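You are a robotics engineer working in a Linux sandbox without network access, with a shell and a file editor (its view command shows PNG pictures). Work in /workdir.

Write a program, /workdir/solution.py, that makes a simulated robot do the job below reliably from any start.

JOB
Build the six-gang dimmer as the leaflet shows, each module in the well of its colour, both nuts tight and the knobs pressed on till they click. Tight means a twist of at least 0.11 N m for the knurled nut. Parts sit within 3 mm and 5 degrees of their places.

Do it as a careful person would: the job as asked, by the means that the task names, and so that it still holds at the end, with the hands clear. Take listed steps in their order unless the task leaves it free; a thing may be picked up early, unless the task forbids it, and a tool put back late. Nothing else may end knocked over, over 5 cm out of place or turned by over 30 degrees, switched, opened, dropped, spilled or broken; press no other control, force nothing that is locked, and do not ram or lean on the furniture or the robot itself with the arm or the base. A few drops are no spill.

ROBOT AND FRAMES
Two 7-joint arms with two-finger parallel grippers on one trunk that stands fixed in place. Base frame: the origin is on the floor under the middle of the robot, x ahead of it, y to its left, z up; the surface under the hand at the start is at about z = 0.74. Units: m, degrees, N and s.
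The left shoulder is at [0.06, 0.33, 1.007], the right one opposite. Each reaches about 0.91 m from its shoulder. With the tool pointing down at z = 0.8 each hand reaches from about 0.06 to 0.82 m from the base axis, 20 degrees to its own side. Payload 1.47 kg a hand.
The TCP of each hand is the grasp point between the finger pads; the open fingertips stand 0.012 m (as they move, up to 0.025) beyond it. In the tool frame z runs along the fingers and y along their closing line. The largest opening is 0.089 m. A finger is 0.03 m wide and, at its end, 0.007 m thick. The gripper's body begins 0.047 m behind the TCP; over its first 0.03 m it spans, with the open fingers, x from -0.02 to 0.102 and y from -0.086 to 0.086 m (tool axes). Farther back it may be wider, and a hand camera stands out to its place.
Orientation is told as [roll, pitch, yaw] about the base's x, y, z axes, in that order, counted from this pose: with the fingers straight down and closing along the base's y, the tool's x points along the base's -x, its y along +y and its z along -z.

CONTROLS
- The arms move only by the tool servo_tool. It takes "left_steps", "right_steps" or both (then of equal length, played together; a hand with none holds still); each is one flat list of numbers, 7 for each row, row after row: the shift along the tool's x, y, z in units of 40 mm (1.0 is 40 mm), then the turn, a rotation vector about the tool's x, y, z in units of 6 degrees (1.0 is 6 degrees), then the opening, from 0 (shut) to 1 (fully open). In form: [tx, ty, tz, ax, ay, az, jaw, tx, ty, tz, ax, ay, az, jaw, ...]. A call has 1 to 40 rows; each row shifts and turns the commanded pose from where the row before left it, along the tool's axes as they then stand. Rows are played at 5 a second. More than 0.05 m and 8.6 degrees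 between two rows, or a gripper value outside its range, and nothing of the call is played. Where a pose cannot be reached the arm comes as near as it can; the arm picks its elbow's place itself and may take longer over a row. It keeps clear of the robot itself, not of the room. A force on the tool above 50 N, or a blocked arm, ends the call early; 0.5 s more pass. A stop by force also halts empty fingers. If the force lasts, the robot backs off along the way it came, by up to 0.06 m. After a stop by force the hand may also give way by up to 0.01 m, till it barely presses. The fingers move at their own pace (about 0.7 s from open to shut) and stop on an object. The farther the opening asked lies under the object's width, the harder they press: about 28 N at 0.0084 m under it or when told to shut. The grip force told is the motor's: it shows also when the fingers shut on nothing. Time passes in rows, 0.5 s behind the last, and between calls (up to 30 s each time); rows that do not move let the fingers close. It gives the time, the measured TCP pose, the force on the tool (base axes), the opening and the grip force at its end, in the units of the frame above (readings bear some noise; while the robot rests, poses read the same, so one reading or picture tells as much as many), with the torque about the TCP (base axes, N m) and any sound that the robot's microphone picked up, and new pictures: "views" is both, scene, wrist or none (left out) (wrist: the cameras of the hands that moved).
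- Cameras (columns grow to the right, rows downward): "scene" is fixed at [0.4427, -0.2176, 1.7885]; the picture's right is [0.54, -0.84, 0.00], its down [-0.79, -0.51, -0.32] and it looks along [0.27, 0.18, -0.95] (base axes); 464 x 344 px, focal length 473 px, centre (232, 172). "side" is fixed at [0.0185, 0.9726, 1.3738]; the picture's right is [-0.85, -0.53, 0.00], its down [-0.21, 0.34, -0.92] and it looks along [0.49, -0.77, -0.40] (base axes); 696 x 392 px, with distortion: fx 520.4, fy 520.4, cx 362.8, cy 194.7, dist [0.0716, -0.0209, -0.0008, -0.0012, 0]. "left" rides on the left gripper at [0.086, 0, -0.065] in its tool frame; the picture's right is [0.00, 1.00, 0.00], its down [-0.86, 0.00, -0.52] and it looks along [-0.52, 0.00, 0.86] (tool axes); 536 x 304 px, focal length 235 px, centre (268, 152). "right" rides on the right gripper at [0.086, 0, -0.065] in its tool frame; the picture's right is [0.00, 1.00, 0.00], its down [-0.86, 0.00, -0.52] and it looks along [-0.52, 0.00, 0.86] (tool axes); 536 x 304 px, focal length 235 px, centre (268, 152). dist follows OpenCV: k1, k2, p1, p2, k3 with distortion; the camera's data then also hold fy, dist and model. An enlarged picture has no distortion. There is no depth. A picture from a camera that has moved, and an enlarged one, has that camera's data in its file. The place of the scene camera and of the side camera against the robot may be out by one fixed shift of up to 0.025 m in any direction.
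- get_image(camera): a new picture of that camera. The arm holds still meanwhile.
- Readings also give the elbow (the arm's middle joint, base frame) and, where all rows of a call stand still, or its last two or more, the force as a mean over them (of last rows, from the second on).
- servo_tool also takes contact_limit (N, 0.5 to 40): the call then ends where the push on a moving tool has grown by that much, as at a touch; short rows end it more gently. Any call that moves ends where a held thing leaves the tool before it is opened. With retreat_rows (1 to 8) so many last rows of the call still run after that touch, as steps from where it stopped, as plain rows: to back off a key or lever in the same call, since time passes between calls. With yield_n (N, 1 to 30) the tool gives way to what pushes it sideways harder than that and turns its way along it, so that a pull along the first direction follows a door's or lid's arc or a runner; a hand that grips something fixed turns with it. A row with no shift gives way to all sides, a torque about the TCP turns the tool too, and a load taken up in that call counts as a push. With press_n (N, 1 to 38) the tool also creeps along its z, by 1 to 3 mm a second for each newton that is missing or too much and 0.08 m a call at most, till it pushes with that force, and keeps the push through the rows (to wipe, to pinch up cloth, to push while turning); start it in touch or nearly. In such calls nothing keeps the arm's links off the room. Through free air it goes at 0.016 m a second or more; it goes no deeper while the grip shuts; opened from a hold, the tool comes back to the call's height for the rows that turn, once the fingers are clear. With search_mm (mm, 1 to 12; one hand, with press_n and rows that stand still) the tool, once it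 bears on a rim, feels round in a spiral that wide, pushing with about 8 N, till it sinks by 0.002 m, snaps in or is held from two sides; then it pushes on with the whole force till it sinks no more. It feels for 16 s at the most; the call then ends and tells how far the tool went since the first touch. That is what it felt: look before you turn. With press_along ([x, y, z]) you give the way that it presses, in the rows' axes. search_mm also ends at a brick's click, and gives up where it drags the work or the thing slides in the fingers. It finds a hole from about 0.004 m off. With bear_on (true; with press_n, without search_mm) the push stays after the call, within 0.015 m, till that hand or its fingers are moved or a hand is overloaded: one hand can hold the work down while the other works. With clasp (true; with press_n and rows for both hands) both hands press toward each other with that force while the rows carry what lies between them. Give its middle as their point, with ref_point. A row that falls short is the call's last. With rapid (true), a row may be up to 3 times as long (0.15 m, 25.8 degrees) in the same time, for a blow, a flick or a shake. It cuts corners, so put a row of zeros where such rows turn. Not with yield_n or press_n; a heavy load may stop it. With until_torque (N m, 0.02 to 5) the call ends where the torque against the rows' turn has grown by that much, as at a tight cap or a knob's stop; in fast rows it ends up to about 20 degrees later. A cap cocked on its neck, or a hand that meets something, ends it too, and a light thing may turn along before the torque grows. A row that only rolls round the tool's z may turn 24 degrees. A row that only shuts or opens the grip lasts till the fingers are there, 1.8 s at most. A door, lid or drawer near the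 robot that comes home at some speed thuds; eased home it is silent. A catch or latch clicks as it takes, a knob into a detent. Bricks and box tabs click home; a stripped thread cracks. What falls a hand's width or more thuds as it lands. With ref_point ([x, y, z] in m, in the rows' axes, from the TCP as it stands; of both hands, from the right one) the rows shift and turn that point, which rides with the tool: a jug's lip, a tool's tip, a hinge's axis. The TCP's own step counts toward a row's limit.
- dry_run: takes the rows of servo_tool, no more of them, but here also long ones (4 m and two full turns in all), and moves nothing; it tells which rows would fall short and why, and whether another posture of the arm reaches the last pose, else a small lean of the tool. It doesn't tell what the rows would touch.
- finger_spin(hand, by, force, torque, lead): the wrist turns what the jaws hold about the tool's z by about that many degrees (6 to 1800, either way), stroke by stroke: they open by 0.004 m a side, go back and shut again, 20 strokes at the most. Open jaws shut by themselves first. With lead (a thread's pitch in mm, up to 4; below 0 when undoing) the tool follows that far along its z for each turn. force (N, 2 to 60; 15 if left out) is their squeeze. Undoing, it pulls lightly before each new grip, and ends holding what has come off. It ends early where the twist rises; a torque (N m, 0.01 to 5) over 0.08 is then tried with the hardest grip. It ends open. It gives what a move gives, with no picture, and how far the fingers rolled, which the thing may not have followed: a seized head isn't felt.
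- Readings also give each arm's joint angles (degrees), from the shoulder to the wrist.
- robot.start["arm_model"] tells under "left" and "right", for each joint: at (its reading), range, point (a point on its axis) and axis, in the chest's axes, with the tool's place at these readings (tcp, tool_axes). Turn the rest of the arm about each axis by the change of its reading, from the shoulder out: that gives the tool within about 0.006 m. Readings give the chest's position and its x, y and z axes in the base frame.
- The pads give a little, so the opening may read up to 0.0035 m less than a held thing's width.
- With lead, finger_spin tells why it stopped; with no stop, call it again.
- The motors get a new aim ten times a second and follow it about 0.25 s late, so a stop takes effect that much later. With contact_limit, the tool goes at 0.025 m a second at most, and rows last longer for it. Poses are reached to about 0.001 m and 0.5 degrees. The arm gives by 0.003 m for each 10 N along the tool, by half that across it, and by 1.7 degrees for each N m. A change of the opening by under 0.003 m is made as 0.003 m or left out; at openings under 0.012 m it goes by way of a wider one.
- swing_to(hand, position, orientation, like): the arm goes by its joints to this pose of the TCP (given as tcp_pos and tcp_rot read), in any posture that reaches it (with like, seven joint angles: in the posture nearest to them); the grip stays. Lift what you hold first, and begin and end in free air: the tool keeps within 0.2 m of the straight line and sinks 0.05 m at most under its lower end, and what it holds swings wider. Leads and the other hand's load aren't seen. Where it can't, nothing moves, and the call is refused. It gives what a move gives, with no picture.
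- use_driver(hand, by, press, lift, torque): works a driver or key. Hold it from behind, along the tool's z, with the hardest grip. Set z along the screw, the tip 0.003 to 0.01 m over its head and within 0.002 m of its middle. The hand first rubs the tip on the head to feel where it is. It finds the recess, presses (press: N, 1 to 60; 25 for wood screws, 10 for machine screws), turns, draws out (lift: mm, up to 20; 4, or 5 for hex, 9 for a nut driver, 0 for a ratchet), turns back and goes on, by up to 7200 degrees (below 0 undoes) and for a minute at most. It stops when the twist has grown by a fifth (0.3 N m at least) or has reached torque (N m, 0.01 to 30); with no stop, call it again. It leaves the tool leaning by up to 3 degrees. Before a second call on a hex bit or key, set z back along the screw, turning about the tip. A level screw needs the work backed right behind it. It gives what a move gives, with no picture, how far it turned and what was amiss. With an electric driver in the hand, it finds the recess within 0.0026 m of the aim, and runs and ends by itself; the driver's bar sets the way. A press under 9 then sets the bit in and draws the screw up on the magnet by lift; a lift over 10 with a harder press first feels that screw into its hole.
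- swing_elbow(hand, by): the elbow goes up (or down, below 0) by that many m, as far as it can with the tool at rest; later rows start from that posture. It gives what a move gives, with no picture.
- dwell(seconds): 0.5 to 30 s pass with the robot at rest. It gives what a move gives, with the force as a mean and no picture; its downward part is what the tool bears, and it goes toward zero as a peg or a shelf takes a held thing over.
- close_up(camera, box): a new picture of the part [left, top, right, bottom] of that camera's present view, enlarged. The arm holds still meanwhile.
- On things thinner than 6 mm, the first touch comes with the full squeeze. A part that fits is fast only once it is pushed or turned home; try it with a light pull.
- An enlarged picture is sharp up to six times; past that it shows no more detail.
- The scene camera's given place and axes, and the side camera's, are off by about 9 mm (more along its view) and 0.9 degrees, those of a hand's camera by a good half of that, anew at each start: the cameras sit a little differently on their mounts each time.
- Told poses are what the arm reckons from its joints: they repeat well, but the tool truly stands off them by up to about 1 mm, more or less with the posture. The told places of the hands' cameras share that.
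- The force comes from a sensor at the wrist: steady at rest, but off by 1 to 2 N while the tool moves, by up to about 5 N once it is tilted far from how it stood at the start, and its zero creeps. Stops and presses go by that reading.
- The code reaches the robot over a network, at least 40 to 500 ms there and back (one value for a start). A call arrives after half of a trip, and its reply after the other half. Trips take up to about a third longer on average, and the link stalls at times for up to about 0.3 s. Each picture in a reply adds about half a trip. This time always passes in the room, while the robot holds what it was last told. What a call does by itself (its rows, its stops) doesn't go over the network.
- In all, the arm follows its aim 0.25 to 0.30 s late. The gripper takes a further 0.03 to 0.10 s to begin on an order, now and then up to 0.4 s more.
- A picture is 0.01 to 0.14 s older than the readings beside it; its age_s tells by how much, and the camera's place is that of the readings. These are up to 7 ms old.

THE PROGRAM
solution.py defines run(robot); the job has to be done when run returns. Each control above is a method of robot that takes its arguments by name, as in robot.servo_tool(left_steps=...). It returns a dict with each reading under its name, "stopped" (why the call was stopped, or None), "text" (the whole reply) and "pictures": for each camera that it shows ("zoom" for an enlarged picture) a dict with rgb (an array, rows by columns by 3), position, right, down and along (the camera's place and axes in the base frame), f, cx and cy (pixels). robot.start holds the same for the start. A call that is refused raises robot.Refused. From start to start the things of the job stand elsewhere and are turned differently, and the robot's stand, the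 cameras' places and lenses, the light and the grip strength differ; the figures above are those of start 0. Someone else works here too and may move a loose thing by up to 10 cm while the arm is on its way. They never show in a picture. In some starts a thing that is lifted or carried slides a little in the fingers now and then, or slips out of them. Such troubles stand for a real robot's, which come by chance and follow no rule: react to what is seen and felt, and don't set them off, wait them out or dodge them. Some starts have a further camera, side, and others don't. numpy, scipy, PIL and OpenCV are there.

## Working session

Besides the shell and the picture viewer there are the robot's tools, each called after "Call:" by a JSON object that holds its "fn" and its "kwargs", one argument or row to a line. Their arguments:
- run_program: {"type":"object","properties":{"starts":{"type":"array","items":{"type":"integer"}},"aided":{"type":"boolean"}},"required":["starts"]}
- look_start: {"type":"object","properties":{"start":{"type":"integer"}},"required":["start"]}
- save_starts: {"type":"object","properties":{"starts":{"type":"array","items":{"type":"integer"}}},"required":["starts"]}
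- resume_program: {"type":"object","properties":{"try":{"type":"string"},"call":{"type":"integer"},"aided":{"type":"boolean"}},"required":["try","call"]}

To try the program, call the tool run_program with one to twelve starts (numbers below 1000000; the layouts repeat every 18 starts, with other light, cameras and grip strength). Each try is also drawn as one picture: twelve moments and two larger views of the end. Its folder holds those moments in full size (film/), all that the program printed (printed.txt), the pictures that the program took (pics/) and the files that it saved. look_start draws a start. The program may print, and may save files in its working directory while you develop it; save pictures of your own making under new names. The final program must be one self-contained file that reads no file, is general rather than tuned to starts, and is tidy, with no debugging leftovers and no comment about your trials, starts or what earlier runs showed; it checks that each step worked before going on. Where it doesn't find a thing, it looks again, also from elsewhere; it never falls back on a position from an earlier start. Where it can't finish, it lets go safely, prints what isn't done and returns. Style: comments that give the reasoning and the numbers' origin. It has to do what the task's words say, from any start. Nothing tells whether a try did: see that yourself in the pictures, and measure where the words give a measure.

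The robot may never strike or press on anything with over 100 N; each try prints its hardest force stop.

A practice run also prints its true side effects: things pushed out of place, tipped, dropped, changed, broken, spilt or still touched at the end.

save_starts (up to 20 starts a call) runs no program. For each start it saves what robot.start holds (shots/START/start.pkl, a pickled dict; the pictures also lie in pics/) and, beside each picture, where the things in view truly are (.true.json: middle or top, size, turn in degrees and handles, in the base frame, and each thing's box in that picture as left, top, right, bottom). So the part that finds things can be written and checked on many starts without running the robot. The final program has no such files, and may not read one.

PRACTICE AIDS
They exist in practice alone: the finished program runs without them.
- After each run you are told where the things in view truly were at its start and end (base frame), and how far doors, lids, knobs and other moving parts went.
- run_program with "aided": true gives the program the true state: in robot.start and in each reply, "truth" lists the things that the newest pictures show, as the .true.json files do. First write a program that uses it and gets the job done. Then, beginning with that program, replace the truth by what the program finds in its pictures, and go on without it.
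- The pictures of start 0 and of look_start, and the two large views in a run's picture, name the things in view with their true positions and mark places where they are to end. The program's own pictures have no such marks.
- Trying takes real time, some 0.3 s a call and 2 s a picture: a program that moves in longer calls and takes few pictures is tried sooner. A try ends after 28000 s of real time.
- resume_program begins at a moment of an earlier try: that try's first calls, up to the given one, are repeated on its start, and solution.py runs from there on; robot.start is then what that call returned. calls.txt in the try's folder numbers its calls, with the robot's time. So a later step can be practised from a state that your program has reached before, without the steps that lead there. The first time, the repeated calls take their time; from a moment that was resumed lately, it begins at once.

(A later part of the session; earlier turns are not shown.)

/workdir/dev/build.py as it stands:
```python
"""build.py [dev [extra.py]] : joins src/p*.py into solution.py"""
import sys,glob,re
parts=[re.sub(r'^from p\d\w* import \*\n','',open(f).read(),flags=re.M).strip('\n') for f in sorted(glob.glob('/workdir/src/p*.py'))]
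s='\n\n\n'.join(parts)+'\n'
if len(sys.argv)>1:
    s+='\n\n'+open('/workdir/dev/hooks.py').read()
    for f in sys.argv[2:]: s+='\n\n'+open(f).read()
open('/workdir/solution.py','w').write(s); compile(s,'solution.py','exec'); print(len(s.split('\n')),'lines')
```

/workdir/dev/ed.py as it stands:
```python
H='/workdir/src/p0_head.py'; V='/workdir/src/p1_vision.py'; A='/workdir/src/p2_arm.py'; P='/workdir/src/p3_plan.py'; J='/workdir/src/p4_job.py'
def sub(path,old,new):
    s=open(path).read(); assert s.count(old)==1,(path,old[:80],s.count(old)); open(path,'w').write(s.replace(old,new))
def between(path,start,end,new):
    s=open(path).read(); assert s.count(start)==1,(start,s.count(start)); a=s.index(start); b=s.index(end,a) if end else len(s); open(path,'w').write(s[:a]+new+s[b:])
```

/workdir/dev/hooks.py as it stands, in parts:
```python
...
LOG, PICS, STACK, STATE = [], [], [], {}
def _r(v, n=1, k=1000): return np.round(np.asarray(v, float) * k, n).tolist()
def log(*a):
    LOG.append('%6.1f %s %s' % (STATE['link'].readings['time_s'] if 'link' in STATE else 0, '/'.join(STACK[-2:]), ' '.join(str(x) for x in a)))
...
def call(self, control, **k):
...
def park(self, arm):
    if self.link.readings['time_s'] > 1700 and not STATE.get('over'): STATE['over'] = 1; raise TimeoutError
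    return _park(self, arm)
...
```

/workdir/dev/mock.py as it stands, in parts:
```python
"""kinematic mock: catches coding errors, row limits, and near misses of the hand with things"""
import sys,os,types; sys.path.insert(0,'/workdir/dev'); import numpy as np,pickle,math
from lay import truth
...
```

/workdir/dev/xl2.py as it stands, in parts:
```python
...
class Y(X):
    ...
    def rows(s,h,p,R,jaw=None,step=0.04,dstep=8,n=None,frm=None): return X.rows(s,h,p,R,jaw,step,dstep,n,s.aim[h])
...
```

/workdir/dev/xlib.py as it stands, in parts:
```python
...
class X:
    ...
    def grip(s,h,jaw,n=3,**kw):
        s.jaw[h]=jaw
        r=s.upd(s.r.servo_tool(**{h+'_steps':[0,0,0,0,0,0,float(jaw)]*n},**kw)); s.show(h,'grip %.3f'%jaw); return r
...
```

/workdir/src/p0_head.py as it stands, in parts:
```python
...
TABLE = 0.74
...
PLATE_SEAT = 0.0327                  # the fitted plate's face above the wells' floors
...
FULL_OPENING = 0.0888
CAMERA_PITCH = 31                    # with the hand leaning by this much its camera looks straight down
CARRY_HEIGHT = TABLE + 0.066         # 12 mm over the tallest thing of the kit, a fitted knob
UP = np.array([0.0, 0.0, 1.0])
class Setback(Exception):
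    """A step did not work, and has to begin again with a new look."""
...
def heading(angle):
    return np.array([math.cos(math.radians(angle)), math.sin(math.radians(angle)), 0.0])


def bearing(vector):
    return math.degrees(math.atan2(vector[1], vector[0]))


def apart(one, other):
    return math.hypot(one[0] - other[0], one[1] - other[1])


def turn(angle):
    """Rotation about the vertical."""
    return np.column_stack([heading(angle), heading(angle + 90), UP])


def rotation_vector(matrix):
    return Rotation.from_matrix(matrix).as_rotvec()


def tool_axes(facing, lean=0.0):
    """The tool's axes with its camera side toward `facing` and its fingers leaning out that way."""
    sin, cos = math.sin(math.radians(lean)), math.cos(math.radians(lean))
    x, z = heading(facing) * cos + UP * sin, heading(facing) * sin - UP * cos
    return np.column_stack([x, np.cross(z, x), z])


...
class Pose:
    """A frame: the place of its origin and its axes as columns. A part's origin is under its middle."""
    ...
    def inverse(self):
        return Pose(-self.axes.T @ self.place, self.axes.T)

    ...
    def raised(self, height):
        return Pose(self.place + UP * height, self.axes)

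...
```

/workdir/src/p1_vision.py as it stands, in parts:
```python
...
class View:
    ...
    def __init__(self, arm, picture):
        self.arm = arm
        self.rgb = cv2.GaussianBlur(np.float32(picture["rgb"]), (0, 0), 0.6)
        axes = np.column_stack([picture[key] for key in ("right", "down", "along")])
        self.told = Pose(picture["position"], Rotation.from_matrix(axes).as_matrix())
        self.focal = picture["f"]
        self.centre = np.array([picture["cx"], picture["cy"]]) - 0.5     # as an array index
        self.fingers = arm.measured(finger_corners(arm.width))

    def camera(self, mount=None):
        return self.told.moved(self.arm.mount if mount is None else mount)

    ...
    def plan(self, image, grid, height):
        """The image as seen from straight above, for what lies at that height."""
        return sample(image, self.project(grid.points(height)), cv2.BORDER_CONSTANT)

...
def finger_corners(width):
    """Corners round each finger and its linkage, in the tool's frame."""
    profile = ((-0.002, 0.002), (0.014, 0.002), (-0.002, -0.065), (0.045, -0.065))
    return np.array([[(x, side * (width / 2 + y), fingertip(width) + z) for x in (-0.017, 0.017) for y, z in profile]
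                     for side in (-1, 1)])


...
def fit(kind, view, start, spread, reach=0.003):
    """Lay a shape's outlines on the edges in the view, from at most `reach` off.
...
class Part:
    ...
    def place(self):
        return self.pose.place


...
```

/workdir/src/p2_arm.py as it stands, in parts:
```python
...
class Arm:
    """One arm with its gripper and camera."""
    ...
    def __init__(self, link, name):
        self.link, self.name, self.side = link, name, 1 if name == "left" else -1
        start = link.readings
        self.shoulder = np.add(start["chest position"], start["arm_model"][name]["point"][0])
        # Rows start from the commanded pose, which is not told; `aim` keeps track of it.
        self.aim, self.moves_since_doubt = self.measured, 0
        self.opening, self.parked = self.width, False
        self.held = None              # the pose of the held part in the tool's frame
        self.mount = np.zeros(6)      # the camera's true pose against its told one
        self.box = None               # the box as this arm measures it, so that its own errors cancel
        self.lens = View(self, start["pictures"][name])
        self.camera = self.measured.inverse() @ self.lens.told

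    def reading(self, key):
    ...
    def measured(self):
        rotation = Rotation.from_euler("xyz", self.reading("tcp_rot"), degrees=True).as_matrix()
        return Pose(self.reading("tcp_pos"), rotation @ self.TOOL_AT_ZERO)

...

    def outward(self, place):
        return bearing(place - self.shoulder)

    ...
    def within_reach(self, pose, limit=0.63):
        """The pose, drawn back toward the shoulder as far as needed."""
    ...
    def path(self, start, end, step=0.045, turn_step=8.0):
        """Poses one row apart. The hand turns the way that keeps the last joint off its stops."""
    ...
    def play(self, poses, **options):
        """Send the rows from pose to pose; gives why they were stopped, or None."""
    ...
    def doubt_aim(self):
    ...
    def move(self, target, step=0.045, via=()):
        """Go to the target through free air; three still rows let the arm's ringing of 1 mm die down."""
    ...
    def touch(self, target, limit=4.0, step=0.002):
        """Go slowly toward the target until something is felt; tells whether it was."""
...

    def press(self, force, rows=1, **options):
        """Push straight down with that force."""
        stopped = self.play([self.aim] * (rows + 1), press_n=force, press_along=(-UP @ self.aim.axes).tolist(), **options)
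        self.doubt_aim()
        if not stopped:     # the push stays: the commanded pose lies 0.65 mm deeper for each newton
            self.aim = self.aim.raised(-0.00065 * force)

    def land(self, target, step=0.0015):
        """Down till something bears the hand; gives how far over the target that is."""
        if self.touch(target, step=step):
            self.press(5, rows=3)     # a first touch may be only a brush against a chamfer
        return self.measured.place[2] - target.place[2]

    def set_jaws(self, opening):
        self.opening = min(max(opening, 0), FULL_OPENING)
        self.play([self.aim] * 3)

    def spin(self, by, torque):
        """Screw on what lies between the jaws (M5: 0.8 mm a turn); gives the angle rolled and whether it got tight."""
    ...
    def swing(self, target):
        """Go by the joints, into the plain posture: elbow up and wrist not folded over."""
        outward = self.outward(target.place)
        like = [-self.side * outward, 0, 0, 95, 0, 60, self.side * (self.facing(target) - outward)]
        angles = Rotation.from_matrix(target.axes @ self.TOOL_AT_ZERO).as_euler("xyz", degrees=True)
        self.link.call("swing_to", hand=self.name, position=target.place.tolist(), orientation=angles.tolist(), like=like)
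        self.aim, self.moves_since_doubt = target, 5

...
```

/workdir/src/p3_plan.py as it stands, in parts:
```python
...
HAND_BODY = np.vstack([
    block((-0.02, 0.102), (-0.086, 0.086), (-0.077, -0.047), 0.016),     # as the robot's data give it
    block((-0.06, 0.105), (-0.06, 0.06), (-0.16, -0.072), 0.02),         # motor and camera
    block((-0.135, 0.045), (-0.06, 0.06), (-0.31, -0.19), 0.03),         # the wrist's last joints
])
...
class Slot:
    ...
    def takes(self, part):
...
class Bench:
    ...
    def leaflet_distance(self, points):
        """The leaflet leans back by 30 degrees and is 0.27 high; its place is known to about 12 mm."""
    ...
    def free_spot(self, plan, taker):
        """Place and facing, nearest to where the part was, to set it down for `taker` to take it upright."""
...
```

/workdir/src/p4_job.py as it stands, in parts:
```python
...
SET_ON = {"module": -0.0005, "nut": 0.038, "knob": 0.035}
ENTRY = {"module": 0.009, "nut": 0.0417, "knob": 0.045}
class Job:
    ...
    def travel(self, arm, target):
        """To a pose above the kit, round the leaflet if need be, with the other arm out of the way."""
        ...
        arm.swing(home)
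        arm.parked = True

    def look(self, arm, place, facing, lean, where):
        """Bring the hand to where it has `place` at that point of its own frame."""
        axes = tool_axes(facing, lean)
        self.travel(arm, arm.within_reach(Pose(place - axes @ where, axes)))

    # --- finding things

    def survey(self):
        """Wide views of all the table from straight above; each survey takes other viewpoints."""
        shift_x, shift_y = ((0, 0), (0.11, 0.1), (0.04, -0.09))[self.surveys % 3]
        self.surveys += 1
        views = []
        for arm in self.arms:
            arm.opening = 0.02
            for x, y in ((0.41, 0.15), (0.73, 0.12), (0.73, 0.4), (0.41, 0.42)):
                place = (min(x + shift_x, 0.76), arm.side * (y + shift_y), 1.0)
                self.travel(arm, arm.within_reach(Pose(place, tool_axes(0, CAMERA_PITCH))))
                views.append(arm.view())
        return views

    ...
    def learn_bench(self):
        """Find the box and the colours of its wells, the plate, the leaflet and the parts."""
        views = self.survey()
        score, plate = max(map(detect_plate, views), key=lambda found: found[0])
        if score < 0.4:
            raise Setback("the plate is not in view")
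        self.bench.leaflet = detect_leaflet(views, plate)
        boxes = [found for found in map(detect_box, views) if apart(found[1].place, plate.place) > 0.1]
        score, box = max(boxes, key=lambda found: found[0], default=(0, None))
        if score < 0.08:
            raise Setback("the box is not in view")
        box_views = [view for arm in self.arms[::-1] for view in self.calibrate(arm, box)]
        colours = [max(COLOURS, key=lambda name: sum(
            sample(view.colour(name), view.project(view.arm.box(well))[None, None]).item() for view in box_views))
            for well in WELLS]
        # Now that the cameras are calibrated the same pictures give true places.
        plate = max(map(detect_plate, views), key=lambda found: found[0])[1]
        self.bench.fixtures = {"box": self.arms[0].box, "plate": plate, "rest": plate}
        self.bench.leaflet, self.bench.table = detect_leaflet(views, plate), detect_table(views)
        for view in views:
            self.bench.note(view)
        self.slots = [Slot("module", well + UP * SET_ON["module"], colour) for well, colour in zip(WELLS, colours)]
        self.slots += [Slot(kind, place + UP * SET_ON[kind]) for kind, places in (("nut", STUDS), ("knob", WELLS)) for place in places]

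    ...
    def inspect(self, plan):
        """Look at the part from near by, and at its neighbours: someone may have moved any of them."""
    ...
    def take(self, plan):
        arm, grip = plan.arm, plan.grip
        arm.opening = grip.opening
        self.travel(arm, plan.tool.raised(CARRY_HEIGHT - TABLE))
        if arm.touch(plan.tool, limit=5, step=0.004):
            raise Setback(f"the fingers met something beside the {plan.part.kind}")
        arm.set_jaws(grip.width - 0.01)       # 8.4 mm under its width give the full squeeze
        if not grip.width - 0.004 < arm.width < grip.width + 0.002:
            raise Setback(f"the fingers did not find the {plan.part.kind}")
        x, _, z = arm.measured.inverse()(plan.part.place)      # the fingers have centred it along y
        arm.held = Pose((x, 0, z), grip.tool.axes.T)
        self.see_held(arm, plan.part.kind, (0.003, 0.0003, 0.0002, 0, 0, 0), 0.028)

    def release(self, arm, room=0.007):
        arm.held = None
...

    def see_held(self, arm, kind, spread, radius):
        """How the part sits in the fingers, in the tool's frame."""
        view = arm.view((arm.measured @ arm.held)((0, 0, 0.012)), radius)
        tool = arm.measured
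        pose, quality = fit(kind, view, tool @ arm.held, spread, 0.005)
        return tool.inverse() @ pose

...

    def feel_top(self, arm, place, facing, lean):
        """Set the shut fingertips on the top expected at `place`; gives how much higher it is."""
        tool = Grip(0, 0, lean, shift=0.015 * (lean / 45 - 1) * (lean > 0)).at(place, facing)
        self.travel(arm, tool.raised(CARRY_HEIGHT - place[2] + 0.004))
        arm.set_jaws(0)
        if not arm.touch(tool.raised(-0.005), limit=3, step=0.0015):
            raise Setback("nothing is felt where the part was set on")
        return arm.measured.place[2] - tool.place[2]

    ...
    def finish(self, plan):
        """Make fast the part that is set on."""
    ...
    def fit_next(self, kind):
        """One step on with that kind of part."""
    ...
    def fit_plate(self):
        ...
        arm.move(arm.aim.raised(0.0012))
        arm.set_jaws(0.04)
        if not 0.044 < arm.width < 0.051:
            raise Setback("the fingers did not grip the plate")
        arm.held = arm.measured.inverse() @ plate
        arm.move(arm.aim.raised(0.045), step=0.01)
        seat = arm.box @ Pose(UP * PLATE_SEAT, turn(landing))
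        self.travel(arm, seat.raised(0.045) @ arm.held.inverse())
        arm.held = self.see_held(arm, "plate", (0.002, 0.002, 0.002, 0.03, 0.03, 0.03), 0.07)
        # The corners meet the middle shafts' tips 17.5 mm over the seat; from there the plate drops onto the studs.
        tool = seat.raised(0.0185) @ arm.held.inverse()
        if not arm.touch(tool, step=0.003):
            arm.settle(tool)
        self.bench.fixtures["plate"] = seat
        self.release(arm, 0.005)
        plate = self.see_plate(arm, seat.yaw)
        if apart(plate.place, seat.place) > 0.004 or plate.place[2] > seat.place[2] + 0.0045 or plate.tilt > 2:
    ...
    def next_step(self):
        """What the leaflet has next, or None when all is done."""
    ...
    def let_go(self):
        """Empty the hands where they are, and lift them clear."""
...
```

```bash
cd /workdir; cat > /tmp/e.py <<'EOF'
import sys; sys.path.insert(0,'/workdir/dev')
from ed import *
sub(V,"        self.fingers = arm.measured(finger_corners(arm.width))\n","        self.tool = arm.measured\n        self.fingers = self.tool(finger_corners(arm.width))\n")
sub(A,"""        # Rows start from the commanded pose""","""        self.shift = np.zeros(3)      # added to the told TCP, so that it agrees with the camera's told place
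        # Rows start from the commanded pose""")
sub(A,"""return Pose(self.reading("tcp_pos"), rotation""","""return Pose(self.reading("tcp_pos") + self.shift, rotation""")
sub(A,"position=target.place.tolist(), orientation=angles.tolist(), like=like)","position=(target.place - self.shift).tolist(),\n                       orientation=angles.tolist(), like=like)")
sub(A,"    def outward(self, place):",'''    def match_readings(self, views):
        """The told TCP and the camera's told place are up to 1 mm at odds; views from all round show how."""
        terms = np.vstack([np.hstack([view.tool.axes, np.eye(3)]) for view in views])
        gaps = np.concatenate([view.told.place - view.tool.place for view in views])
        self.camera.place, shift = np.split(np.linalg.lstsq(terms, gaps, rcond=None)[0], 2)
        self.shift, self.aim = self.shift + shift, Pose(self.aim.place + shift, self.aim.axes)

    def outward(self, place):''')
between(A,"    def press(self, force","    def set_jaws",'''    def press(self, force, rows=1, **options):
        """Push straight down with that force; tells whether a search ended by itself."""
        stopped = self.play([self.aim] * (rows + 1), press_n=force, press_along=(-UP @ self.aim.axes).tolist(), **options)
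        self.doubt_aim()
        if not stopped:     # the push stays: the commanded pose lies 0.65 mm deeper for each newton
            self.aim = self.aim.raised(-0.00065 * force)
        return bool(stopped)

    def land(self, target, step=0.0015):
        """Down till something bears the hand; gives how far over the target that is."""
        while self.touch(target, step=step):
            first_touch = self.measured.place[2]
            self.press(5, rows=3)     # it may have been only a brush against a chamfer
            if self.measured.place[2] > first_touch - 0.001 or self.aim.place[2] < target.place[2] + 0.001:
                break
        return self.measured.place[2] - target.place[2]

''')
sub(J,"""        # Now that the cameras are calibrated""","""        for arm in self.arms:
            arm.match_readings([view for view in views + box_views if view.arm is arm])
        # Now that the cameras are calibrated""")
sub(J,"        self.see_held(arm, plan.part.kind, (0.003, 0.0003, 0.0002, 0, 0, 0), 0.028)\n\n","        self.see_held(arm, plan.part.kind, (0.003, 0.0003, 0, 0, 0, 0))\n\n")
between(J,"    def see_held(","    def feel_top",'''    def see_held(self, arm, kind, spread, reach=0.005):
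        """Look how the part sits in the fingers; gives how much lower that is than was thought."""
        expected = arm.measured @ arm.held
        view = arm.view(expected((0, 0, 0.012)), 0.07 if kind == "plate" else 0.028)
        pose, quality = fit(kind, view, expected, spread, reach)
        if quality < 0.4:
            return 0.0
        arm.held = arm.measured.inverse() @ pose
        return expected.place[2] - pose.place[2]

    def insert(self, plan):
        """Set the held part into its well, or onto its stud or shaft."""
        arm, kind = plan.arm, plan.slot.kind
        seat, lead_in = plan.slot.seat(arm, plan.landing), ENTRY[kind] - SET_ON[kind]
        tool = seat @ arm.held.inverse()
        self.travel(arm, tool.raised(CARRY_HEIGHT - seat.place[2]))
        if kind == "nut":
            # The arm's own reckoning cannot tell 3.7 mm of lead-in for sure: feel the plate beside the stud first.
            beside = Pose(tool.place + 0.016 * heading(bearing(arm.box.place - seat.place)), tool.axes)
            arm.move(beside.raised(lead_in + 0.008), step=0.015)
            tool = tool.raised(arm.land(beside.raised(PLATE_SEAT - SET_ON[kind] - 0.005)) - 0.005)
            arm.move(arm.aim.raised(0.014), step=0.007)
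            arm.move(tool.raised(lead_in + 0.004))
        else:
            arm.touch(tool.raised(lead_in + 0.004), step=0.004)
        height = arm.land(tool.raised(-0.004)) - 0.004
        if height > lead_in / 2 and kind != "nut":
            # Either it stands on the rim, or it is in and has slid down in the fingers on the way.
            height -= self.see_held(arm, kind, (0, 0.0003, 0.005, 0, 0, 0), 0.009)
        if height > lead_in / 2:
            rim = arm.measured.place[2]
            if not arm.press(8, search_mm=4) or arm.measured.place[2] > rim - height + lead_in / 2:
                raise Setback(f"the {kind} does not go in")

''')
sub(J,"""        arm.held = self.see_held(arm, "plate", (0.002, 0.002, 0.002, 0.03, 0.03, 0.03), 0.07)""","""        self.see_held(arm, "plate", (0.002, 0.002, 0.002, 0.03, 0.03, 0.03))""")
EOF
python /tmp/e.py; cat dev/mock.py | head -80
```

```text
"""kinematic mock: catches coding errors, row limits, and near misses of the hand with things"""
import sys,os,types; sys.path.insert(0,'/workdir/dev'); import numpy as np,pickle,math
from lay import truth
BOX={0:(.61,.02),1:(.61,.02),2:(.668,-.078),3:(.61,.08),4:(.62,-.005),5:(.63,.01),6:(.61,.02),7:(.59,.13),8:(.625,.12),9:(.61,.02),10:(.64,0),11:(.68,-.02),12:(.68,-.025),13:(.62,.125),14:(.6,.12),15:(.59,.03),16:(.6,-.07),17:(.61,.11)}
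LEAF=pickle.load(open('/workdir/dev/layouts.pkl','rb')) if os.path.exists('/workdir/dev/layouts.pkl') else {}
def go(s):
    M=types.ModuleType('m'); exec(open('/workdir/solution.py').read(),M.__dict__); P=M.Pose; R=M.Rotation
    T=truth(s); K={'dimmer module':'module','knurled nut':'nut','dimmer knob':'knob'}; cols=iter(M.COLOURS*2)
    things=[M.Part(K[t['name']],P((*t['centre'][:2],.74),M.turn(t['yaw']*('module' in t['name']))),next(cols) if 'module' in t['name'] else None) for t in T if t['name'] in K]
    for k,n in(('nut',2),('knob',6),('module',6)):
        if sum(t.kind==k for t in things)<n: things.append(M.Part(k,P((.47,.1,.74)),next(cols) if k=='module' else None))
    pl=[t for t in T if t['name']=='faceplate'][0]; plate=M.Part('plate',P((*pl['centre'][:2],.778),M.turn(pl['yaw']))); box=P((*LEAF.get(s,{}).get('box',BOX[s]),.744),M.turn(90))
    class Robot:
        class Refused(Exception): pass
        def __init__(r):
            r.start=pickle.load(open(f'/workdir/shots/{s}/start.pkl','rb')); r.last=dict(r.start); r.t=0; r.w={h:0.0888 for h in('left','right')}; r.hold={}; r.n=0; r.worst=0
            r.p={h:P(r.start[h+'_tcp_pos'],R.from_euler('xyz',r.start[h+'_tcp_rot'],degrees=True).as_matrix()@M.Arm.TOOL_AT_ZERO) for h in r.w}
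        def rep(r,**k):
            d=dict(r.last,time_s=r.t,stopped=None,text=''); r.n+=1
            for h,p in r.p.items(): d[h+'_tcp_pos']=p.place.tolist(); d[h+'_tcp_rot']=R.from_matrix(p.axes@M.Arm.TOOL_AT_ZERO).as_euler('xyz',degrees=True).round(1).tolist(); d[h+'_grip_width']=r.w[h]
            d.update(k); return d
        def swing_to(r,hand,position,orientation,like): r.p[hand]=P(position,R.from_euler('xyz',orientation,degrees=True).as_matrix()@M.Arm.TOOL_AT_ZERO); r.t+=3; return r.rep()
        def finger_spin(r,hand,by,**k):
            r.t+=60 if by>400 else 15; r.w[hand]=0.026; r.hold.pop(hand,0); return r.rep(**{'fingers rolled':by,'stopped':'twist' if by!=360 else None})
        def servo_tool(r,left_steps=None,right_steps=None,**k):
            h='left' if left_steps else 'right'; rows=np.reshape(left_steps or right_steps,(-1,7)); assert 1<=len(rows)<=40; r.t+=0.7; p0=r.p[h]
            for q in rows:
                assert np.linalg.norm(q[:3])*.04<=.05 and (np.linalg.norm(q[3:6])*6<=8.6 or (abs(q[[0,1,2,3,4]]).max()<1e-6 and abs(q[5])<=4)) and 0<=q[6]<=1,q
                r.p[h]=r.p[h].moved(np.append(q[:3]*.04,np.radians(q[3:6]*6))); r.t+=0.2; r.worst=max(r.worst,[a for a in job.arms if a.name==h][0].stretch(r.p[h]))
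            w=rows[-1][6]*.0888; tip=r.p[h]((0,0,0.02)); stop=None
            if h in r.hold:
                r.hold[h][0].pose=r.p[h]@r.hold[h][1]
                if w>r.w[h]:
                    t=r.hold.pop(h)[0]
                    if t is plate: t.pose=t.pose.raised(-0.0185)
                    elif t.place[2]<0.7415 and M.apart(t.place,box.place)>0.1: t.pose=P((*t.place[:2],.74),t.pose.axes)
            elif w<r.w[h]-0.011 and len(rows)==2:
                for t in things+[plate]:
                    if M.apart(t.place,tip)<0.02 and tip[2]-t.place[2]<0.06 and t.place[2]<0.741+0.05*(t is plate): r.hold[h]=(t,r.p[h].inverse()@t.pose); r.w[h]=0.047 if t is plate else w+0.009 if w>0 else 0.0055
            if h not in r.hold: r.w[h]=w
            if k.get('contact_limit',9)<=3: stop='touch'; r.p[h]=r.p[h].raised(0.003)
            return r.rep(stopped=stop,**(dict(heard='snap') if 'press_n' in k else {}))
        def get_image(r,camera): r.t+=.3; return r.rep(pictures={camera:r.pic(camera)})
        def close_up(r,camera,box): r.t+=.3; assert 0<=box[0]<box[2]<=536 and 0<=box[1]<box[3]<=304,box; return dict(pictures={'zoom':r.pic(camera)},text='')
        def pic(r,h):
            a=[a for a in job.arms if a.name==h][0]; c=r.p[h]@a.camera
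            return dict(r.start['pictures'][h],position=c.place,right=c.axes[:,0],down=c.axes[:,1],along=c.axes[:,2])
    M.fit=lambda kind,view,start,spread,reach=0:(start,0.9); M.detect_box=lambda v:(0.2,box); M.detect_plate=lambda v,h=0:(1,plate.pose)
    L=LEAF.get(s,{}).get('leaflet',((0.89,0.05,.74),0,0.42)); M.detect_leaflet=lambda v,p:(P(L[0],M.turn(L[1])),L[2]); M.solve_mount=lambda s,b:(np.zeros(6),box,0); M.match_module=lambda v,c,n:(1,min(things,key=lambda t:M.apart(t.place,n)).pose)
    M.detect_parts=lambda v:[M.Part(t.kind,t.pose,t.colour) for t in things if t.place[2]<.741]
    M.detect_table=lambda v:np.ones(M.BENCH.shape); M.Job.sits=lambda self,arm,slot:any(t.kind==slot.kind and M.apart(t.place,slot.seat(arm,0).place)<0.005 for t in things)
    robot=Robot(); job=M.Job(robot); lb=job.learn_bench
    def learn():
        lb()
        for sl,c in zip(job.slots,M.COLOURS*2): sl.colour=c
    job.learn_bench=learn; job.build(); print(s,'t %.0f calls %d stretch %.3f'%(robot.t,robot.n,robot.worst))
for s in map(int,sys.argv[1:]): go(s)
```

```bash
cd /workdir; cat > /tmp/e.py <<'EOF'
import sys; sys.path.insert(0,'/workdir/dev')
from ed import *
between(J,"    def look(self","    # --- finding things",'''    def look(self, arm, place, facing, lean, where):
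        """Bring the hand to where it has `place` at that point of its own frame, or as near as it can."""
        axes = tool_axes(facing, lean)
        pose = arm.within_reach(Pose(place - axes @ where, axes))
        while self.bench.leaflet_distance(pose(HAND_BODY)) < 0.002:
            pose = Pose(pose.place - (0.02, 0, 0), axes)
        self.travel(arm, pose)

    def look_round(self, arm, place, radius):
        """Enlarged views of a place: from the near side, from above, and from beyond it to the left and right."""
        arm.opening, facing, views = FULL_OPENING, arm.outward(place), []
        for out, across in ((-0.14, 0), (0, 0), (0.06, 0.13), (0.06, -0.13)):
            lean = min(55, CAMERA_PITCH - math.degrees(math.atan2(out, 0.2)))
            self.look(arm, place + turn(facing) @ (out, across, 0.2), facing, lean, arm.camera.place)
            views.append(arm.view(place, radius))
        return views

''')
sub('/workdir/dev/hooks.py',"> 1700 and","> STATE.get('limit', 3000) and")
EOF
python /tmp/e.py; cat > dev/sab.py <<'EOF'
# ---- saboteur: lets go of the held part at a chosen moment of the carry
RNG = np.random.default_rng()
SAB = dict(at=None, t0=0)
_play = Arm.play
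def play(self, poses, **options):
    if self.held and SAB['at'] is not None and len(poses) > 1 and 'press_n' not in options:
        n = SAB['at'](self, poses)
        if n is not None:
            SAB['at'] = None; rows = []
            for k, (before, after) in enumerate(list(zip(poses, poses[1:]))[:n + 3]):
                step = before.inverse() @ after
                rows.append([*step.place / 0.04, *np.degrees(rotation_vector(step.axes)) / 6, (self.opening if k < n else self.width + 0.004) / FULL_OPENING])
            for first in range(0, len(rows), 40):
                self.link.call('servo_tool', **{self.name + '_steps': np.ravel(rows[first:first + 40]).tolist()}, **options)
            self.link.call('servo_tool', **{self.name + '_steps': [0] * 6 + [self.opening / FULL_OPENING]})
            self.doubt_aim(); log('SABOTAGE', _r(self.measured.place)); SAB['dropped'] = self.measured((0, 0, 0.02))
            raise Setback('the part slipped out of the fingers (sabotage)')
    return _play(self, poses, **options)
Arm.play = play
def after(seconds):
    st = {}
    def at(arm, poses):
        now = arm.link.readings['time_s']; left = seconds - (now - st.setdefault('t0', now))
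        return max(0, int(left / 0.2)) if left < 0.2 * (len(poses) - 1) + 0.3 else None
    return at
def near_box(radius, z=9):
    def at(arm, poses):
        ks = [k for k, p in enumerate(poses[1:]) if apart((p @ arm.held).place, arm.box.place) < radius and (p @ arm.held).place[2] < z]
        return ks[0] if ks else None
    return at
EOF
cat > dev/d1.py <<'EOF'
NAMES = {'module': 'dimmer module', 'nut': 'knurled nut', 'knob': 'dimmer knob'}
def all_truth(job, arm):
    T = {}
    for cam in ('scene', arm.name):
        for t in job.link.call('get_image', camera=cam).get('truth') or []: T[tuple(t['centre'])] = t
    return list(T.values())
def photograph(job, arm, part, before):
    arm.held = None; job.let_go(); job.link.call('dwell', seconds=2)
    job.look(arm, np.append(SAB['dropped'][:2], TABLE), arm.outward(SAB['dropped']), CAMERA_PITCH, (-0.05, 0, 0.17))
    arm.view()
    known = [q.place for q in job.bench.parts] + [s.seat(arm, 0).place for s in job.slots if s.filled and s.kind == part.kind] + before
    T = [t for t in all_truth(job, arm) if t['name'] == NAMES[part.kind] and all(apart(t['centre'], k) > 0.006 for k in known)]
    if not T: print('lost', part.kind); return None
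    t = min(T, key=lambda t: apart(t['centre'], SAB['dropped'])); c = np.array(t['centre'])
    print('%.0f' % job.link.readings['time_s'], part.kind, t['centre'], 'tilt', t['tilt'], 'from', np.round(SAB['dropped'], 2))
    if t['tilt'] < 3 and t['foot_top_z'][0] < 0.7415 and apart(c, arm.box.place) > 0.07:
        part.pose = Pose((*c[:2], TABLE), turn(t['yaw'])); part.failures = 0; job.bench.parts.append(part); return None
    a = min(job.arms, key=lambda a: apart(a.shoulder, c) + 0.1 * a.parked)
    sets = [(c + np.append(RNG.normal(0, 0.006, 2), 0), 0.045)]
    if abs(a.box.inverse()(c)[:2]).max() < 0.1: sets.append((a.box((0, 0, 0.03)), 0.1))
    for place, radius in sets:
        vs = job.look_round(a, place, radius)
        PICS[vs[0].index]['stray'] = dict(kind=part.kind, colour=part.colour, truth=t, near=place, radius=radius, plate=job.plate_fitted,
            filled=[(s.kind, s.colour, s.seat(a, 0).place) for s in job.slots if s.filled], others=list(before), fixtures={k: (p.place, p.axes) for k, p in job.bench.fixtures.items()})
    return c
def drop(job, kind, how, strays):
    slots = [s for s in job.slots if s.kind == kind and not s.filled]
    for attempt in range(3):
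        parts = [p for p in job.bench.parts if any(s.takes(p) for s in slots)]
        plan = job.bench.plan(job.arms, parts, slots)
        if plan is None: return
        arm, part = plan.arm, plan.part; SAB['dropped'] = None
        try:
            part.failures += 1; job.inspect(plan); plan = job.bench.plan([arm], [part], slots)
            if plan is None: continue
            job.take(plan); job.bench.parts.remove(part)
            if how == 'tilt' or not plan.slot:
                spot, facing = job.bench.free_spot(plan, arm)
                job.travel(arm, Pose(np.append(spot[:2], 0.85), tool_axes(facing, plan.grip.lean)))
                job.travel(arm, Pose(np.append(spot[:2], 0.83 + 0.03 * attempt), tool_axes(facing, RNG.uniform(45, 60) if plan.grip.lean < 30 else -10)))
                SAB['at'] = after(0); arm.play([arm.aim] * 3)
            else:
                SAB['at'] = {'box': near_box(RNG.uniform(0.04, 0.1)), 'late': after(RNG.uniform(5, 9))}[how]
                job.insert(plan); SAB['at'] = None; job.finish(plan); job.in_doubt = False; continue
        except Setback as e:
            SAB['at'] = None
            if SAB['dropped'] is None:
                print(e); SAB['dropped'] = arm.measured((0, 0, 0.02))
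                if 'slipped' not in str(e): job.let_go(); continue
        c = photograph(job, arm, part, strays)
        if c is not None:
            strays.append(c)
            hit = [s for s in slots if apart(s.seat(arm, 0).place, c) < (0.03 if kind == 'module' else 0.012)]
            for s in hit: s.filled = s.done = s.blocked = True; s.filled = False; s.kind = 'x'
            return
def guarded(job, step):
    try: step()
    except Setback as e: print(e); job.let_go()
EOF
cat > dev/d1a.py <<'EOF'
def main(job):
    for arm in job.arms: job.park(arm)
    job.learn_bench(); strays = []
    for _ in range(2): guarded(job, lambda: job.fit_next('module'))
    for kind, how in [('module', 'box'), ('module', 'late'), ('module', 'tilt'), ('module', 'tilt'), ('nut', 'tilt'), ('nut', 'tilt')] + [('knob', 'tilt')] * 3:
        guarded(job, lambda: drop(job, kind, how, strays))
EOF
cat > dev/d1b.py <<'EOF'
def main(job):
    for arm in job.arms: job.park(arm)
    for _ in range(25):
        if job.plate_fitted: break
        guarded(job, job.next_step())
    strays = []; job.in_doubt = False
    for _ in range(2): guarded(job, lambda: job.fit_next('knob'))
    for kind, how in [('nut', 'box'), ('nut', 'late'), ('knob', 'box'), ('knob', 'late'), ('knob', 'box'), ('knob', 'late')]:
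        guarded(job, lambda: drop(job, kind, how, strays))
EOF
sed -i 's/M.detect_table=lambda/M.Arm.match_readings=lambda s,v:0; M.detect_table=lambda/' dev/mock.py; python dev/build.py && python dev/mock.py 0 6; python dev/build.py dev dev/sab.py dev/d1.py dev/d1a.py
```

```text
1342 lines
The dimmer is built.
0 t 781 calls 274 stretch 0.633
The dimmer is built.
6 t 844 calls 304 stretch 0.621
1516 lines
```

Call:
{"fn": "run_program", "kwargs": {
  "starts": [0,3,8,16],
  "aided": true
}}

```text
start 0: the program ran to its end; ended at 706 s after 445 calls; force stops 0; side effects: none; picture: runs/026_start0/film.png
truly, at the start (base frame, m): dimmer module middle [0.696, -0.157, 0.762], turned -91.0 degrees; dimmer module middle [0.746, -0.217, 0.762], turned 164.0 degrees; dimmer module middle [0.762, -0.135, 0.762], turned -15.0 degrees; dimmer module middle [0.652, -0.234, 0.762], turned 109.0 degrees; dimmer module middle [0.711, -0.409, 0.762], turned -151.0 degrees; dimmer module middle [0.499, 0.111, 0.762], turned 8.0 degrees; faceplate middle [0.71, 0.166, 0.775], turned -115.0 degrees; knurled nut middle [0.582, -0.107, 0.747], turned -75.0 degrees; knurled nut middle [0.457, 0.05, 0.747], turned 106.0 degrees; dimmer knob middle [0.591, -0.269, 0.748], turned -36.0 degrees; dimmer knob middle [0.793, 0.038, 0.748], turned -28.0 degrees; dimmer knob middle [0.5, -0.156, 0.748], turned 20.0 degrees; dimmer knob middle [0.721, 0.291, 0.748], turned -48.0 degrees; dimmer knob middle [0.815, 0.353, 0.748], turned 112.0 degrees; dimmer knob middle [0.551, 0.213, 0.748], turned 53.0 degrees; plate rest middle [0.71, 0.166, 0.758], turned -115.0 degrees
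truly, at the end (base frame, m): dimmer module middle [0.573, 0.049, 0.775], turned -84.0 degrees; dimmer module middle [0.669, -0.014, 0.794], turned -90.0 degrees; dimmer module middle [0.73, -0.156, 0.753], turned 69.0 degrees; dimmer module middle [0.617, -0.099, 0.753], turned -162.0 degrees; dimmer module middle [0.58, 0.02, 0.766], turned -90.0 degrees; dimmer module middle [0.64, -0.015, 0.766], turned -90.0 degrees; faceplate middle [0.71, 0.166, 0.775], turned -115.0 degrees; knurled nut middle [0.582, -0.107, 0.747], turned -75.0 degrees; knurled nut middle [0.489, 0.071, 0.747], turned 149.0 degrees; dimmer knob middle [0.61, -0.278, 0.748], turned -29.0 degrees; dimmer knob middle [0.793, 0.038, 0.748], turned -28.0 degrees; dimmer knob middle [0.606, -0.142, 0.752], turned 92.0 degrees; dimmer knob middle [0.783, 0.321, 0.752], turned -98.0 degrees; dimmer knob middle [0.815, 0.353, 0.748], turned 112.0 degrees; dimmer knob middle [0.573, 0.285, 0.748], turned -101.0 degrees; plate rest middle [0.71, 0.166, 0.758], turned -115.0 degrees
198 module [0.669, -0.021, 0.794] tilt 42 from [0.64 0.02 0.83]
244 module [0.573, 0.049, 0.775] tilt 41 from [0.58 0.06 0.81]
292 module [0.73, -0.156, 0.753] tilt 90 from [ 0.67 -0.14  0.82]
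330 module [0.671, -0.275, 0.762] tilt 0 from [ 0.66 -0.25  0.82]
359 module [0.646, -0.171, 0.762] tilt 0 from [ 0.69 -0.3   0.85]
387 module [0.615, -0.101, 0.753] tilt 90 from [ 0.65 -0.2   0.88]
425 nut [0.489, 0.071, 0.747] tilt 180 from [0.45 0.05 0.82]
the fingers met something beside the nut
the fingers met something beside the nut
the fingers met something beside the nut
494 knob [0.614, -0.261, 0.748] tilt 0 from [ 0.61 -0.26  0.82]
521 knob [0.659, -0.239, 0.748] tilt 0 from [ 0.63 -0.26  0.85]
548 knob [0.606, -0.142, 0.752] tilt 87 from [ 0.52 -0.16  0.88]
the fingers did not find the knob
600 knob [0.541, 0.233, 0.748] tilt 0 from [0.49 0.15 0.85]
631 knob [0.573, 0.285, 0.748] tilt 180 from [0.55 0.24 0.88]
670 knob [0.709, 0.359, 0.748] tilt 0 from [0.71 0.35 0.82]
695 knob [0.783, 0.321, 0.752] tilt 90 from [0.71 0.34 0.85]
t=706 cpu=28 pics=136

start 3: the program ran to its end; ended at 627 s after 368 calls; force stops 0; side effects: none; picture: runs/026_start3/film.png
truly, at the start (base frame, m): dimmer module middle [0.783, 0.056, 0.762], turned 133.0 degrees; dimmer module middle [0.643, -0.078, 0.762], turned -179.0 degrees; dimmer module middle [0.628, -0.413, 0.762], turned -65.0 degrees; dimmer module middle [0.723, 0.076, 0.762], turned -93.0 degrees; dimmer module middle [0.542, -0.26, 0.762], turned -70.0 degrees; dimmer module middle [0.734, -0.238, 0.762], turned -170.0 degrees; faceplate middle [0.608, 0.301, 0.775], turned -79.0 degrees; knurled nut middle [0.741, 0.148, 0.747], turned 45.0 degrees; dimmer knob middle [0.524, -0.108, 0.748], turned 153.0 degrees; dimmer knob middle [0.544, -0.192, 0.748], turned 53.0 degrees; dimmer knob middle [0.743, -0.07, 0.748], turned 128.0 degrees; dimmer knob middle [0.743, 0.231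, 0.748], turned 162.0 degrees; dimmer knob middle [0.568, 0.188, 0.748], turned 103.0 degrees; dimmer knob middle [0.652, 0.181, 0.748], turned -31.0 degrees; plate rest middle [0.608, 0.301, 0.758], turned -79.0 degrees
truly, at the end (base frame, m): dimmer module middle [0.495, -0.106, 0.753], turned 122.0 degrees; dimmer module middle [0.58, 0.07, 0.766], turned -90.0 degrees; dimmer module middle [0.713, -0.064, 0.753], turned -142.0 degrees; dimmer module middle [0.729, 0.081, 0.762], turned -92.0 degrees; dimmer module middle [0.661, -0.044, 0.759], turned 102.0 degrees; dimmer module middle [0.58, 0.106, 0.766], turned -90.0 degrees; faceplate middle [0.608, 0.301, 0.775], turned -79.0 degrees; knurled nut middle [0.548, 0.16, 0.747], turned 45.0 degrees; dimmer knob middle [0.526, -0.111, 0.748], turned 155.0 degrees; dimmer knob middle [0.795, -0.23, 0.748], turned 75.0 degrees; dimmer knob middle [0.744, -0.071, 0.748], turned 127.0 degrees; dimmer knob middle [0.754, 0.481, 0.748], turned 35.0 degrees; dimmer knob middle [0.568, 0.188, 0.748], turned 103.0 degrees; dimmer knob middle [0.468, 0.106, 0.752], turned -80.0 degrees; plate rest middle [0.608, 0.301, 0.758], turned -79.0 degrees
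203 module [0.712, -0.062, 0.753] tilt 90 from [0.58 0.03 0.82]
240 module [0.661, -0.044, 0.759] tilt 90 from [0.64 0.06 0.83]
285 module [0.494, -0.106, 0.753] tilt 90 from [ 0.49 -0.06  0.82]
there is no module at [ 0.72 -0.05]
the fingers did not find the module
there is no module at [ 0.73 -0.05]
there is no nut at [ 0.66 -0.04]
372 nut [0.548, 0.16, 0.747] tilt 180 from [0.5  0.17 0.85]
the fingers met something beside the knob
436 knob [0.754, 0.481, 0.748] tilt 180 from [0.7  0.46 0.85]
480 knob [0.57, -0.198, 0.748] tilt 0 from [ 0.55 -0.2   0.81]
506 knob [0.631, -0.196, 0.748] tilt 0 from [ 0.6  -0.2   0.85]
531 knob [0.795, -0.23, 0.748] tilt 180 from [ 0.66 -0.2   0.88]
574 knob [0.478, 0.149, 0.748] tilt 0 from [0.48 0.16 0.82]
600 knob [0.468, 0.106, 0.752] tilt 87 from [0.47 0.13 0.85]
t=626 cpu=27 pics=114

start 8: the program ran to its end; ended at 551 s after 347 calls; force stops 0; side effects: none; picture: runs/026_start8/film.png
truly, at the start (base frame, m): dimmer module middle [0.621, -0.146, 0.762], turned 5.0 degrees; dimmer module middle [0.721, 0.06, 0.762], turned 56.0 degrees; dimmer module middle [0.902, -0.22, 0.762], turned 74.0 degrees; dimmer module middle [0.767, 0.154, 0.762], turned 127.0 degrees; dimmer module middle [0.517, 0.109, 0.762], turned 117.0 degrees; dimmer module middle [0.692, -0.01, 0.762], turned 155.0 degrees; faceplate middle [0.684, 0.379, 0.775], turned -76.0 degrees; knurled nut middle [0.716, 0.122, 0.747], turned -153.0 degrees; knurled nut middle [0.805, -0.045, 0.747], turned -72.0 degrees; dimmer knob middle [0.654, -0.35, 0.748], turned 40.0 degrees; dimmer knob middle [0.573, -0.02, 0.748], turned -161.0 degrees; dimmer knob middle [0.712, -0.274, 0.748], turned -33.0 degrees; dimmer knob middle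 [0.684, 0.233, 0.748], turned -141.0 degrees; dimmer knob middle [0.864, 0.348, 0.748], turned -105.0 degrees; dimmer knob middle [0.761, 0.215, 0.748], turned -33.0 degrees; plate rest middle [0.684, 0.379, 0.758], turned -76.0 degrees
truly, at the end (base frame, m): dimmer module middle [0.58, 0.156, 0.766], turned 90.0 degrees; dimmer module middle [0.53, -0.093, 0.753], turned 145.0 degrees; dimmer module middle [0.636, -0.261, 0.753], turned -129.0 degrees; dimmer module middle [0.717, 0.178, 0.753], turned 93.0 degrees; dimmer module middle [0.484, -0.003, 0.753], turned -160.0 degrees; dimmer module middle [0.64, 0.085, 0.766], turned 90.0 degrees; faceplate middle [0.684, 0.379, 0.775], turned -76.0 degrees; knurled nut middle [0.568, 0.285, 0.749], turned -82.0 degrees; knurled nut middle [0.477, -0.031, 0.749], turned 149.0 degrees; dimmer knob middle [0.718, -0.349, 0.748], turned 113.0 degrees; dimmer knob middle [0.554, -0.01, 0.752], turned 65.0 degrees; dimmer knob middle [0.699, -0.335, 0.748], turned -177.0 degrees; dimmer knob middle [0.684, 0.233, 0.748], turned -141.0 degrees; dimmer knob middle [0.864, 0.348, 0.748], turned -105.0 degrees; dimmer knob middle [0.761, 0.215, 0.748], turned -33.0 degrees; plate rest middle [0.684, 0.379, 0.758], turned -76.0 degrees
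198 module [0.717, 0.178, 0.753] tilt 90 from [0.62 0.1  0.83]
233 module [0.526, -0.09, 0.753] tilt 90 from [ 0.51 -0.01  0.82]
274 module [0.499, 0.098, 0.762] tilt 0 from [0.47 0.07 0.82]
302 module [0.483, -0.007, 0.753] tilt 90 from [0.45 0.08 0.85]
343 module [0.636, -0.261, 0.753] tilt 90 from [ 0.68 -0.2   0.81]
390 nut [0.568, 0.285, 0.749] tilt 86 from [0.57 0.29 0.82]
428 nut [0.477, -0.031, 0.749] tilt 89 from [ 0.52 -0.08  0.81]
465 knob [0.554, -0.01, 0.752] tilt 87 from [ 0.59 -0.05  0.82]
506 knob [0.718, -0.349, 0.748] tilt 180 from [ 0.68 -0.34  0.82]
540 knob [0.699, -0.335, 0.748] tilt 180 from [ 0.66 -0.32  0.82]
t=551 cpu=25 pics=109

start 16: the program ran to its end; ended at 544 s after 369 calls; force stops 0; side effects: none; picture: runs/026_start16/film.png
truly, at the start (base frame, m): dimmer module middle [0.732, -0.16, 0.762], turned -107.0 degrees; dimmer module middle [0.527, -0.574, 0.762], turned -110.0 degrees; dimmer module middle [0.771, -0.316, 0.762], turned -108.0 degrees; dimmer module middle [0.824, -0.259, 0.762], turned -5.0 degrees; dimmer module middle [0.625, -0.398, 0.762], turned -159.0 degrees; dimmer module middle [0.67, -0.283, 0.762], turned 171.0 degrees; faceplate middle [0.668, 0.171, 0.775], turned -115.0 degrees; knurled nut middle [0.62, -0.214, 0.747], turned 97.0 degrees; knurled nut middle [0.631, -0.452, 0.747], turned 109.0 degrees; dimmer knob middle [0.765, -0.059, 0.748], turned 130.0 degrees; dimmer knob middle [0.483, -0.296, 0.748], turned -89.0 degrees; dimmer knob middle [0.723, -0.538, 0.748], turned -59.0 degrees; dimmer knob middle [0.538, -0.197, 0.748], turned -162.0 degrees; dimmer knob middle [0.742, 0.023, 0.748], turned -73.0 degrees; dimmer knob middle [0.462, 0.012, 0.748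], turned 91.0 degrees
truly, at the end (base frame, m): dimmer module middle [0.58, -0.044, 0.766], turned -90.0 degrees; dimmer module middle [0.638, -0.184, 0.759], turned 115.0 degrees; dimmer module middle [0.737, -0.353, 0.753], turned -40.0 degrees; dimmer module middle [0.64, -0.044, 0.766], turned 90.0 degrees; dimmer module middle [0.58, -0.08, 0.766], turned -90.0 degrees; dimmer module middle [0.603, -0.239, 0.753], turned 132.0 degrees; faceplate middle [0.668, 0.171, 0.775], turned -115.0 degrees; knurled nut middle [0.676, -0.242, 0.747], turned 113.0 degrees; knurled nut middle [0.674, -0.52, 0.749], turned 168.0 degrees; dimmer knob middle [0.765, -0.059, 0.748], turned 130.0 degrees; dimmer knob middle [0.487, -0.353, 0.752], turned 76.0 degrees; dimmer knob middle [0.723, -0.538, 0.748], turned -59.0 degrees; dimmer knob middle [0.587, -0.192, 0.748], turned 36.0 degrees; dimmer knob middle [0.742, 0.023, 0.748], turned -73.0 degrees; dimmer knob middle [0.472, 0.026, 0.752], turned 145.0 degrees; plate rest middle [0.668, 0.171, 0.758], turned -115.0 degrees
180 module [0.557, -0.434, 0.762] tilt 0 from [ 0.57 -0.4   0.83]
204 module [0.633, -0.184, 0.759] tilt 90 from [ 0.63 -0.1   0.83]
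241 module [0.64, -0.044, 0.766] tilt 0 from [ 0.64 -0.04  0.79]
285 module [0.696, -0.345, 0.762] tilt 0 from [ 0.69 -0.37  0.82]
308 module [0.603, -0.24, 0.753] tilt 90 from [ 0.7  -0.26  0.85]
343 module [0.737, -0.353, 0.753] tilt 90 from [ 0.69 -0.33  0.82]
375 nut [0.665, -0.467, 0.747] tilt 0 from [ 0.65 -0.46  0.82]
the fingers met something beside the nut
412 nut [0.674, -0.52, 0.749] tilt 86 from [ 0.67 -0.46  0.88]
the fingers met something beside the nut
the fingers met something beside the nut
there is no nut at [ 0.62 -0.21]
470 knob [0.587, -0.192, 0.748] tilt 180 from [ 0.54 -0.22  0.82]
504 knob [0.472, 0.026, 0.752] tilt 87 from [0.47 0.03 0.82]
539 knob [0.487, -0.353, 0.752] tilt 87 from [ 0.5  -0.3   0.82]
the right hand does not get to [ 0.344 -0.346  0.844]
t=544 cpu=27 pics=116
```

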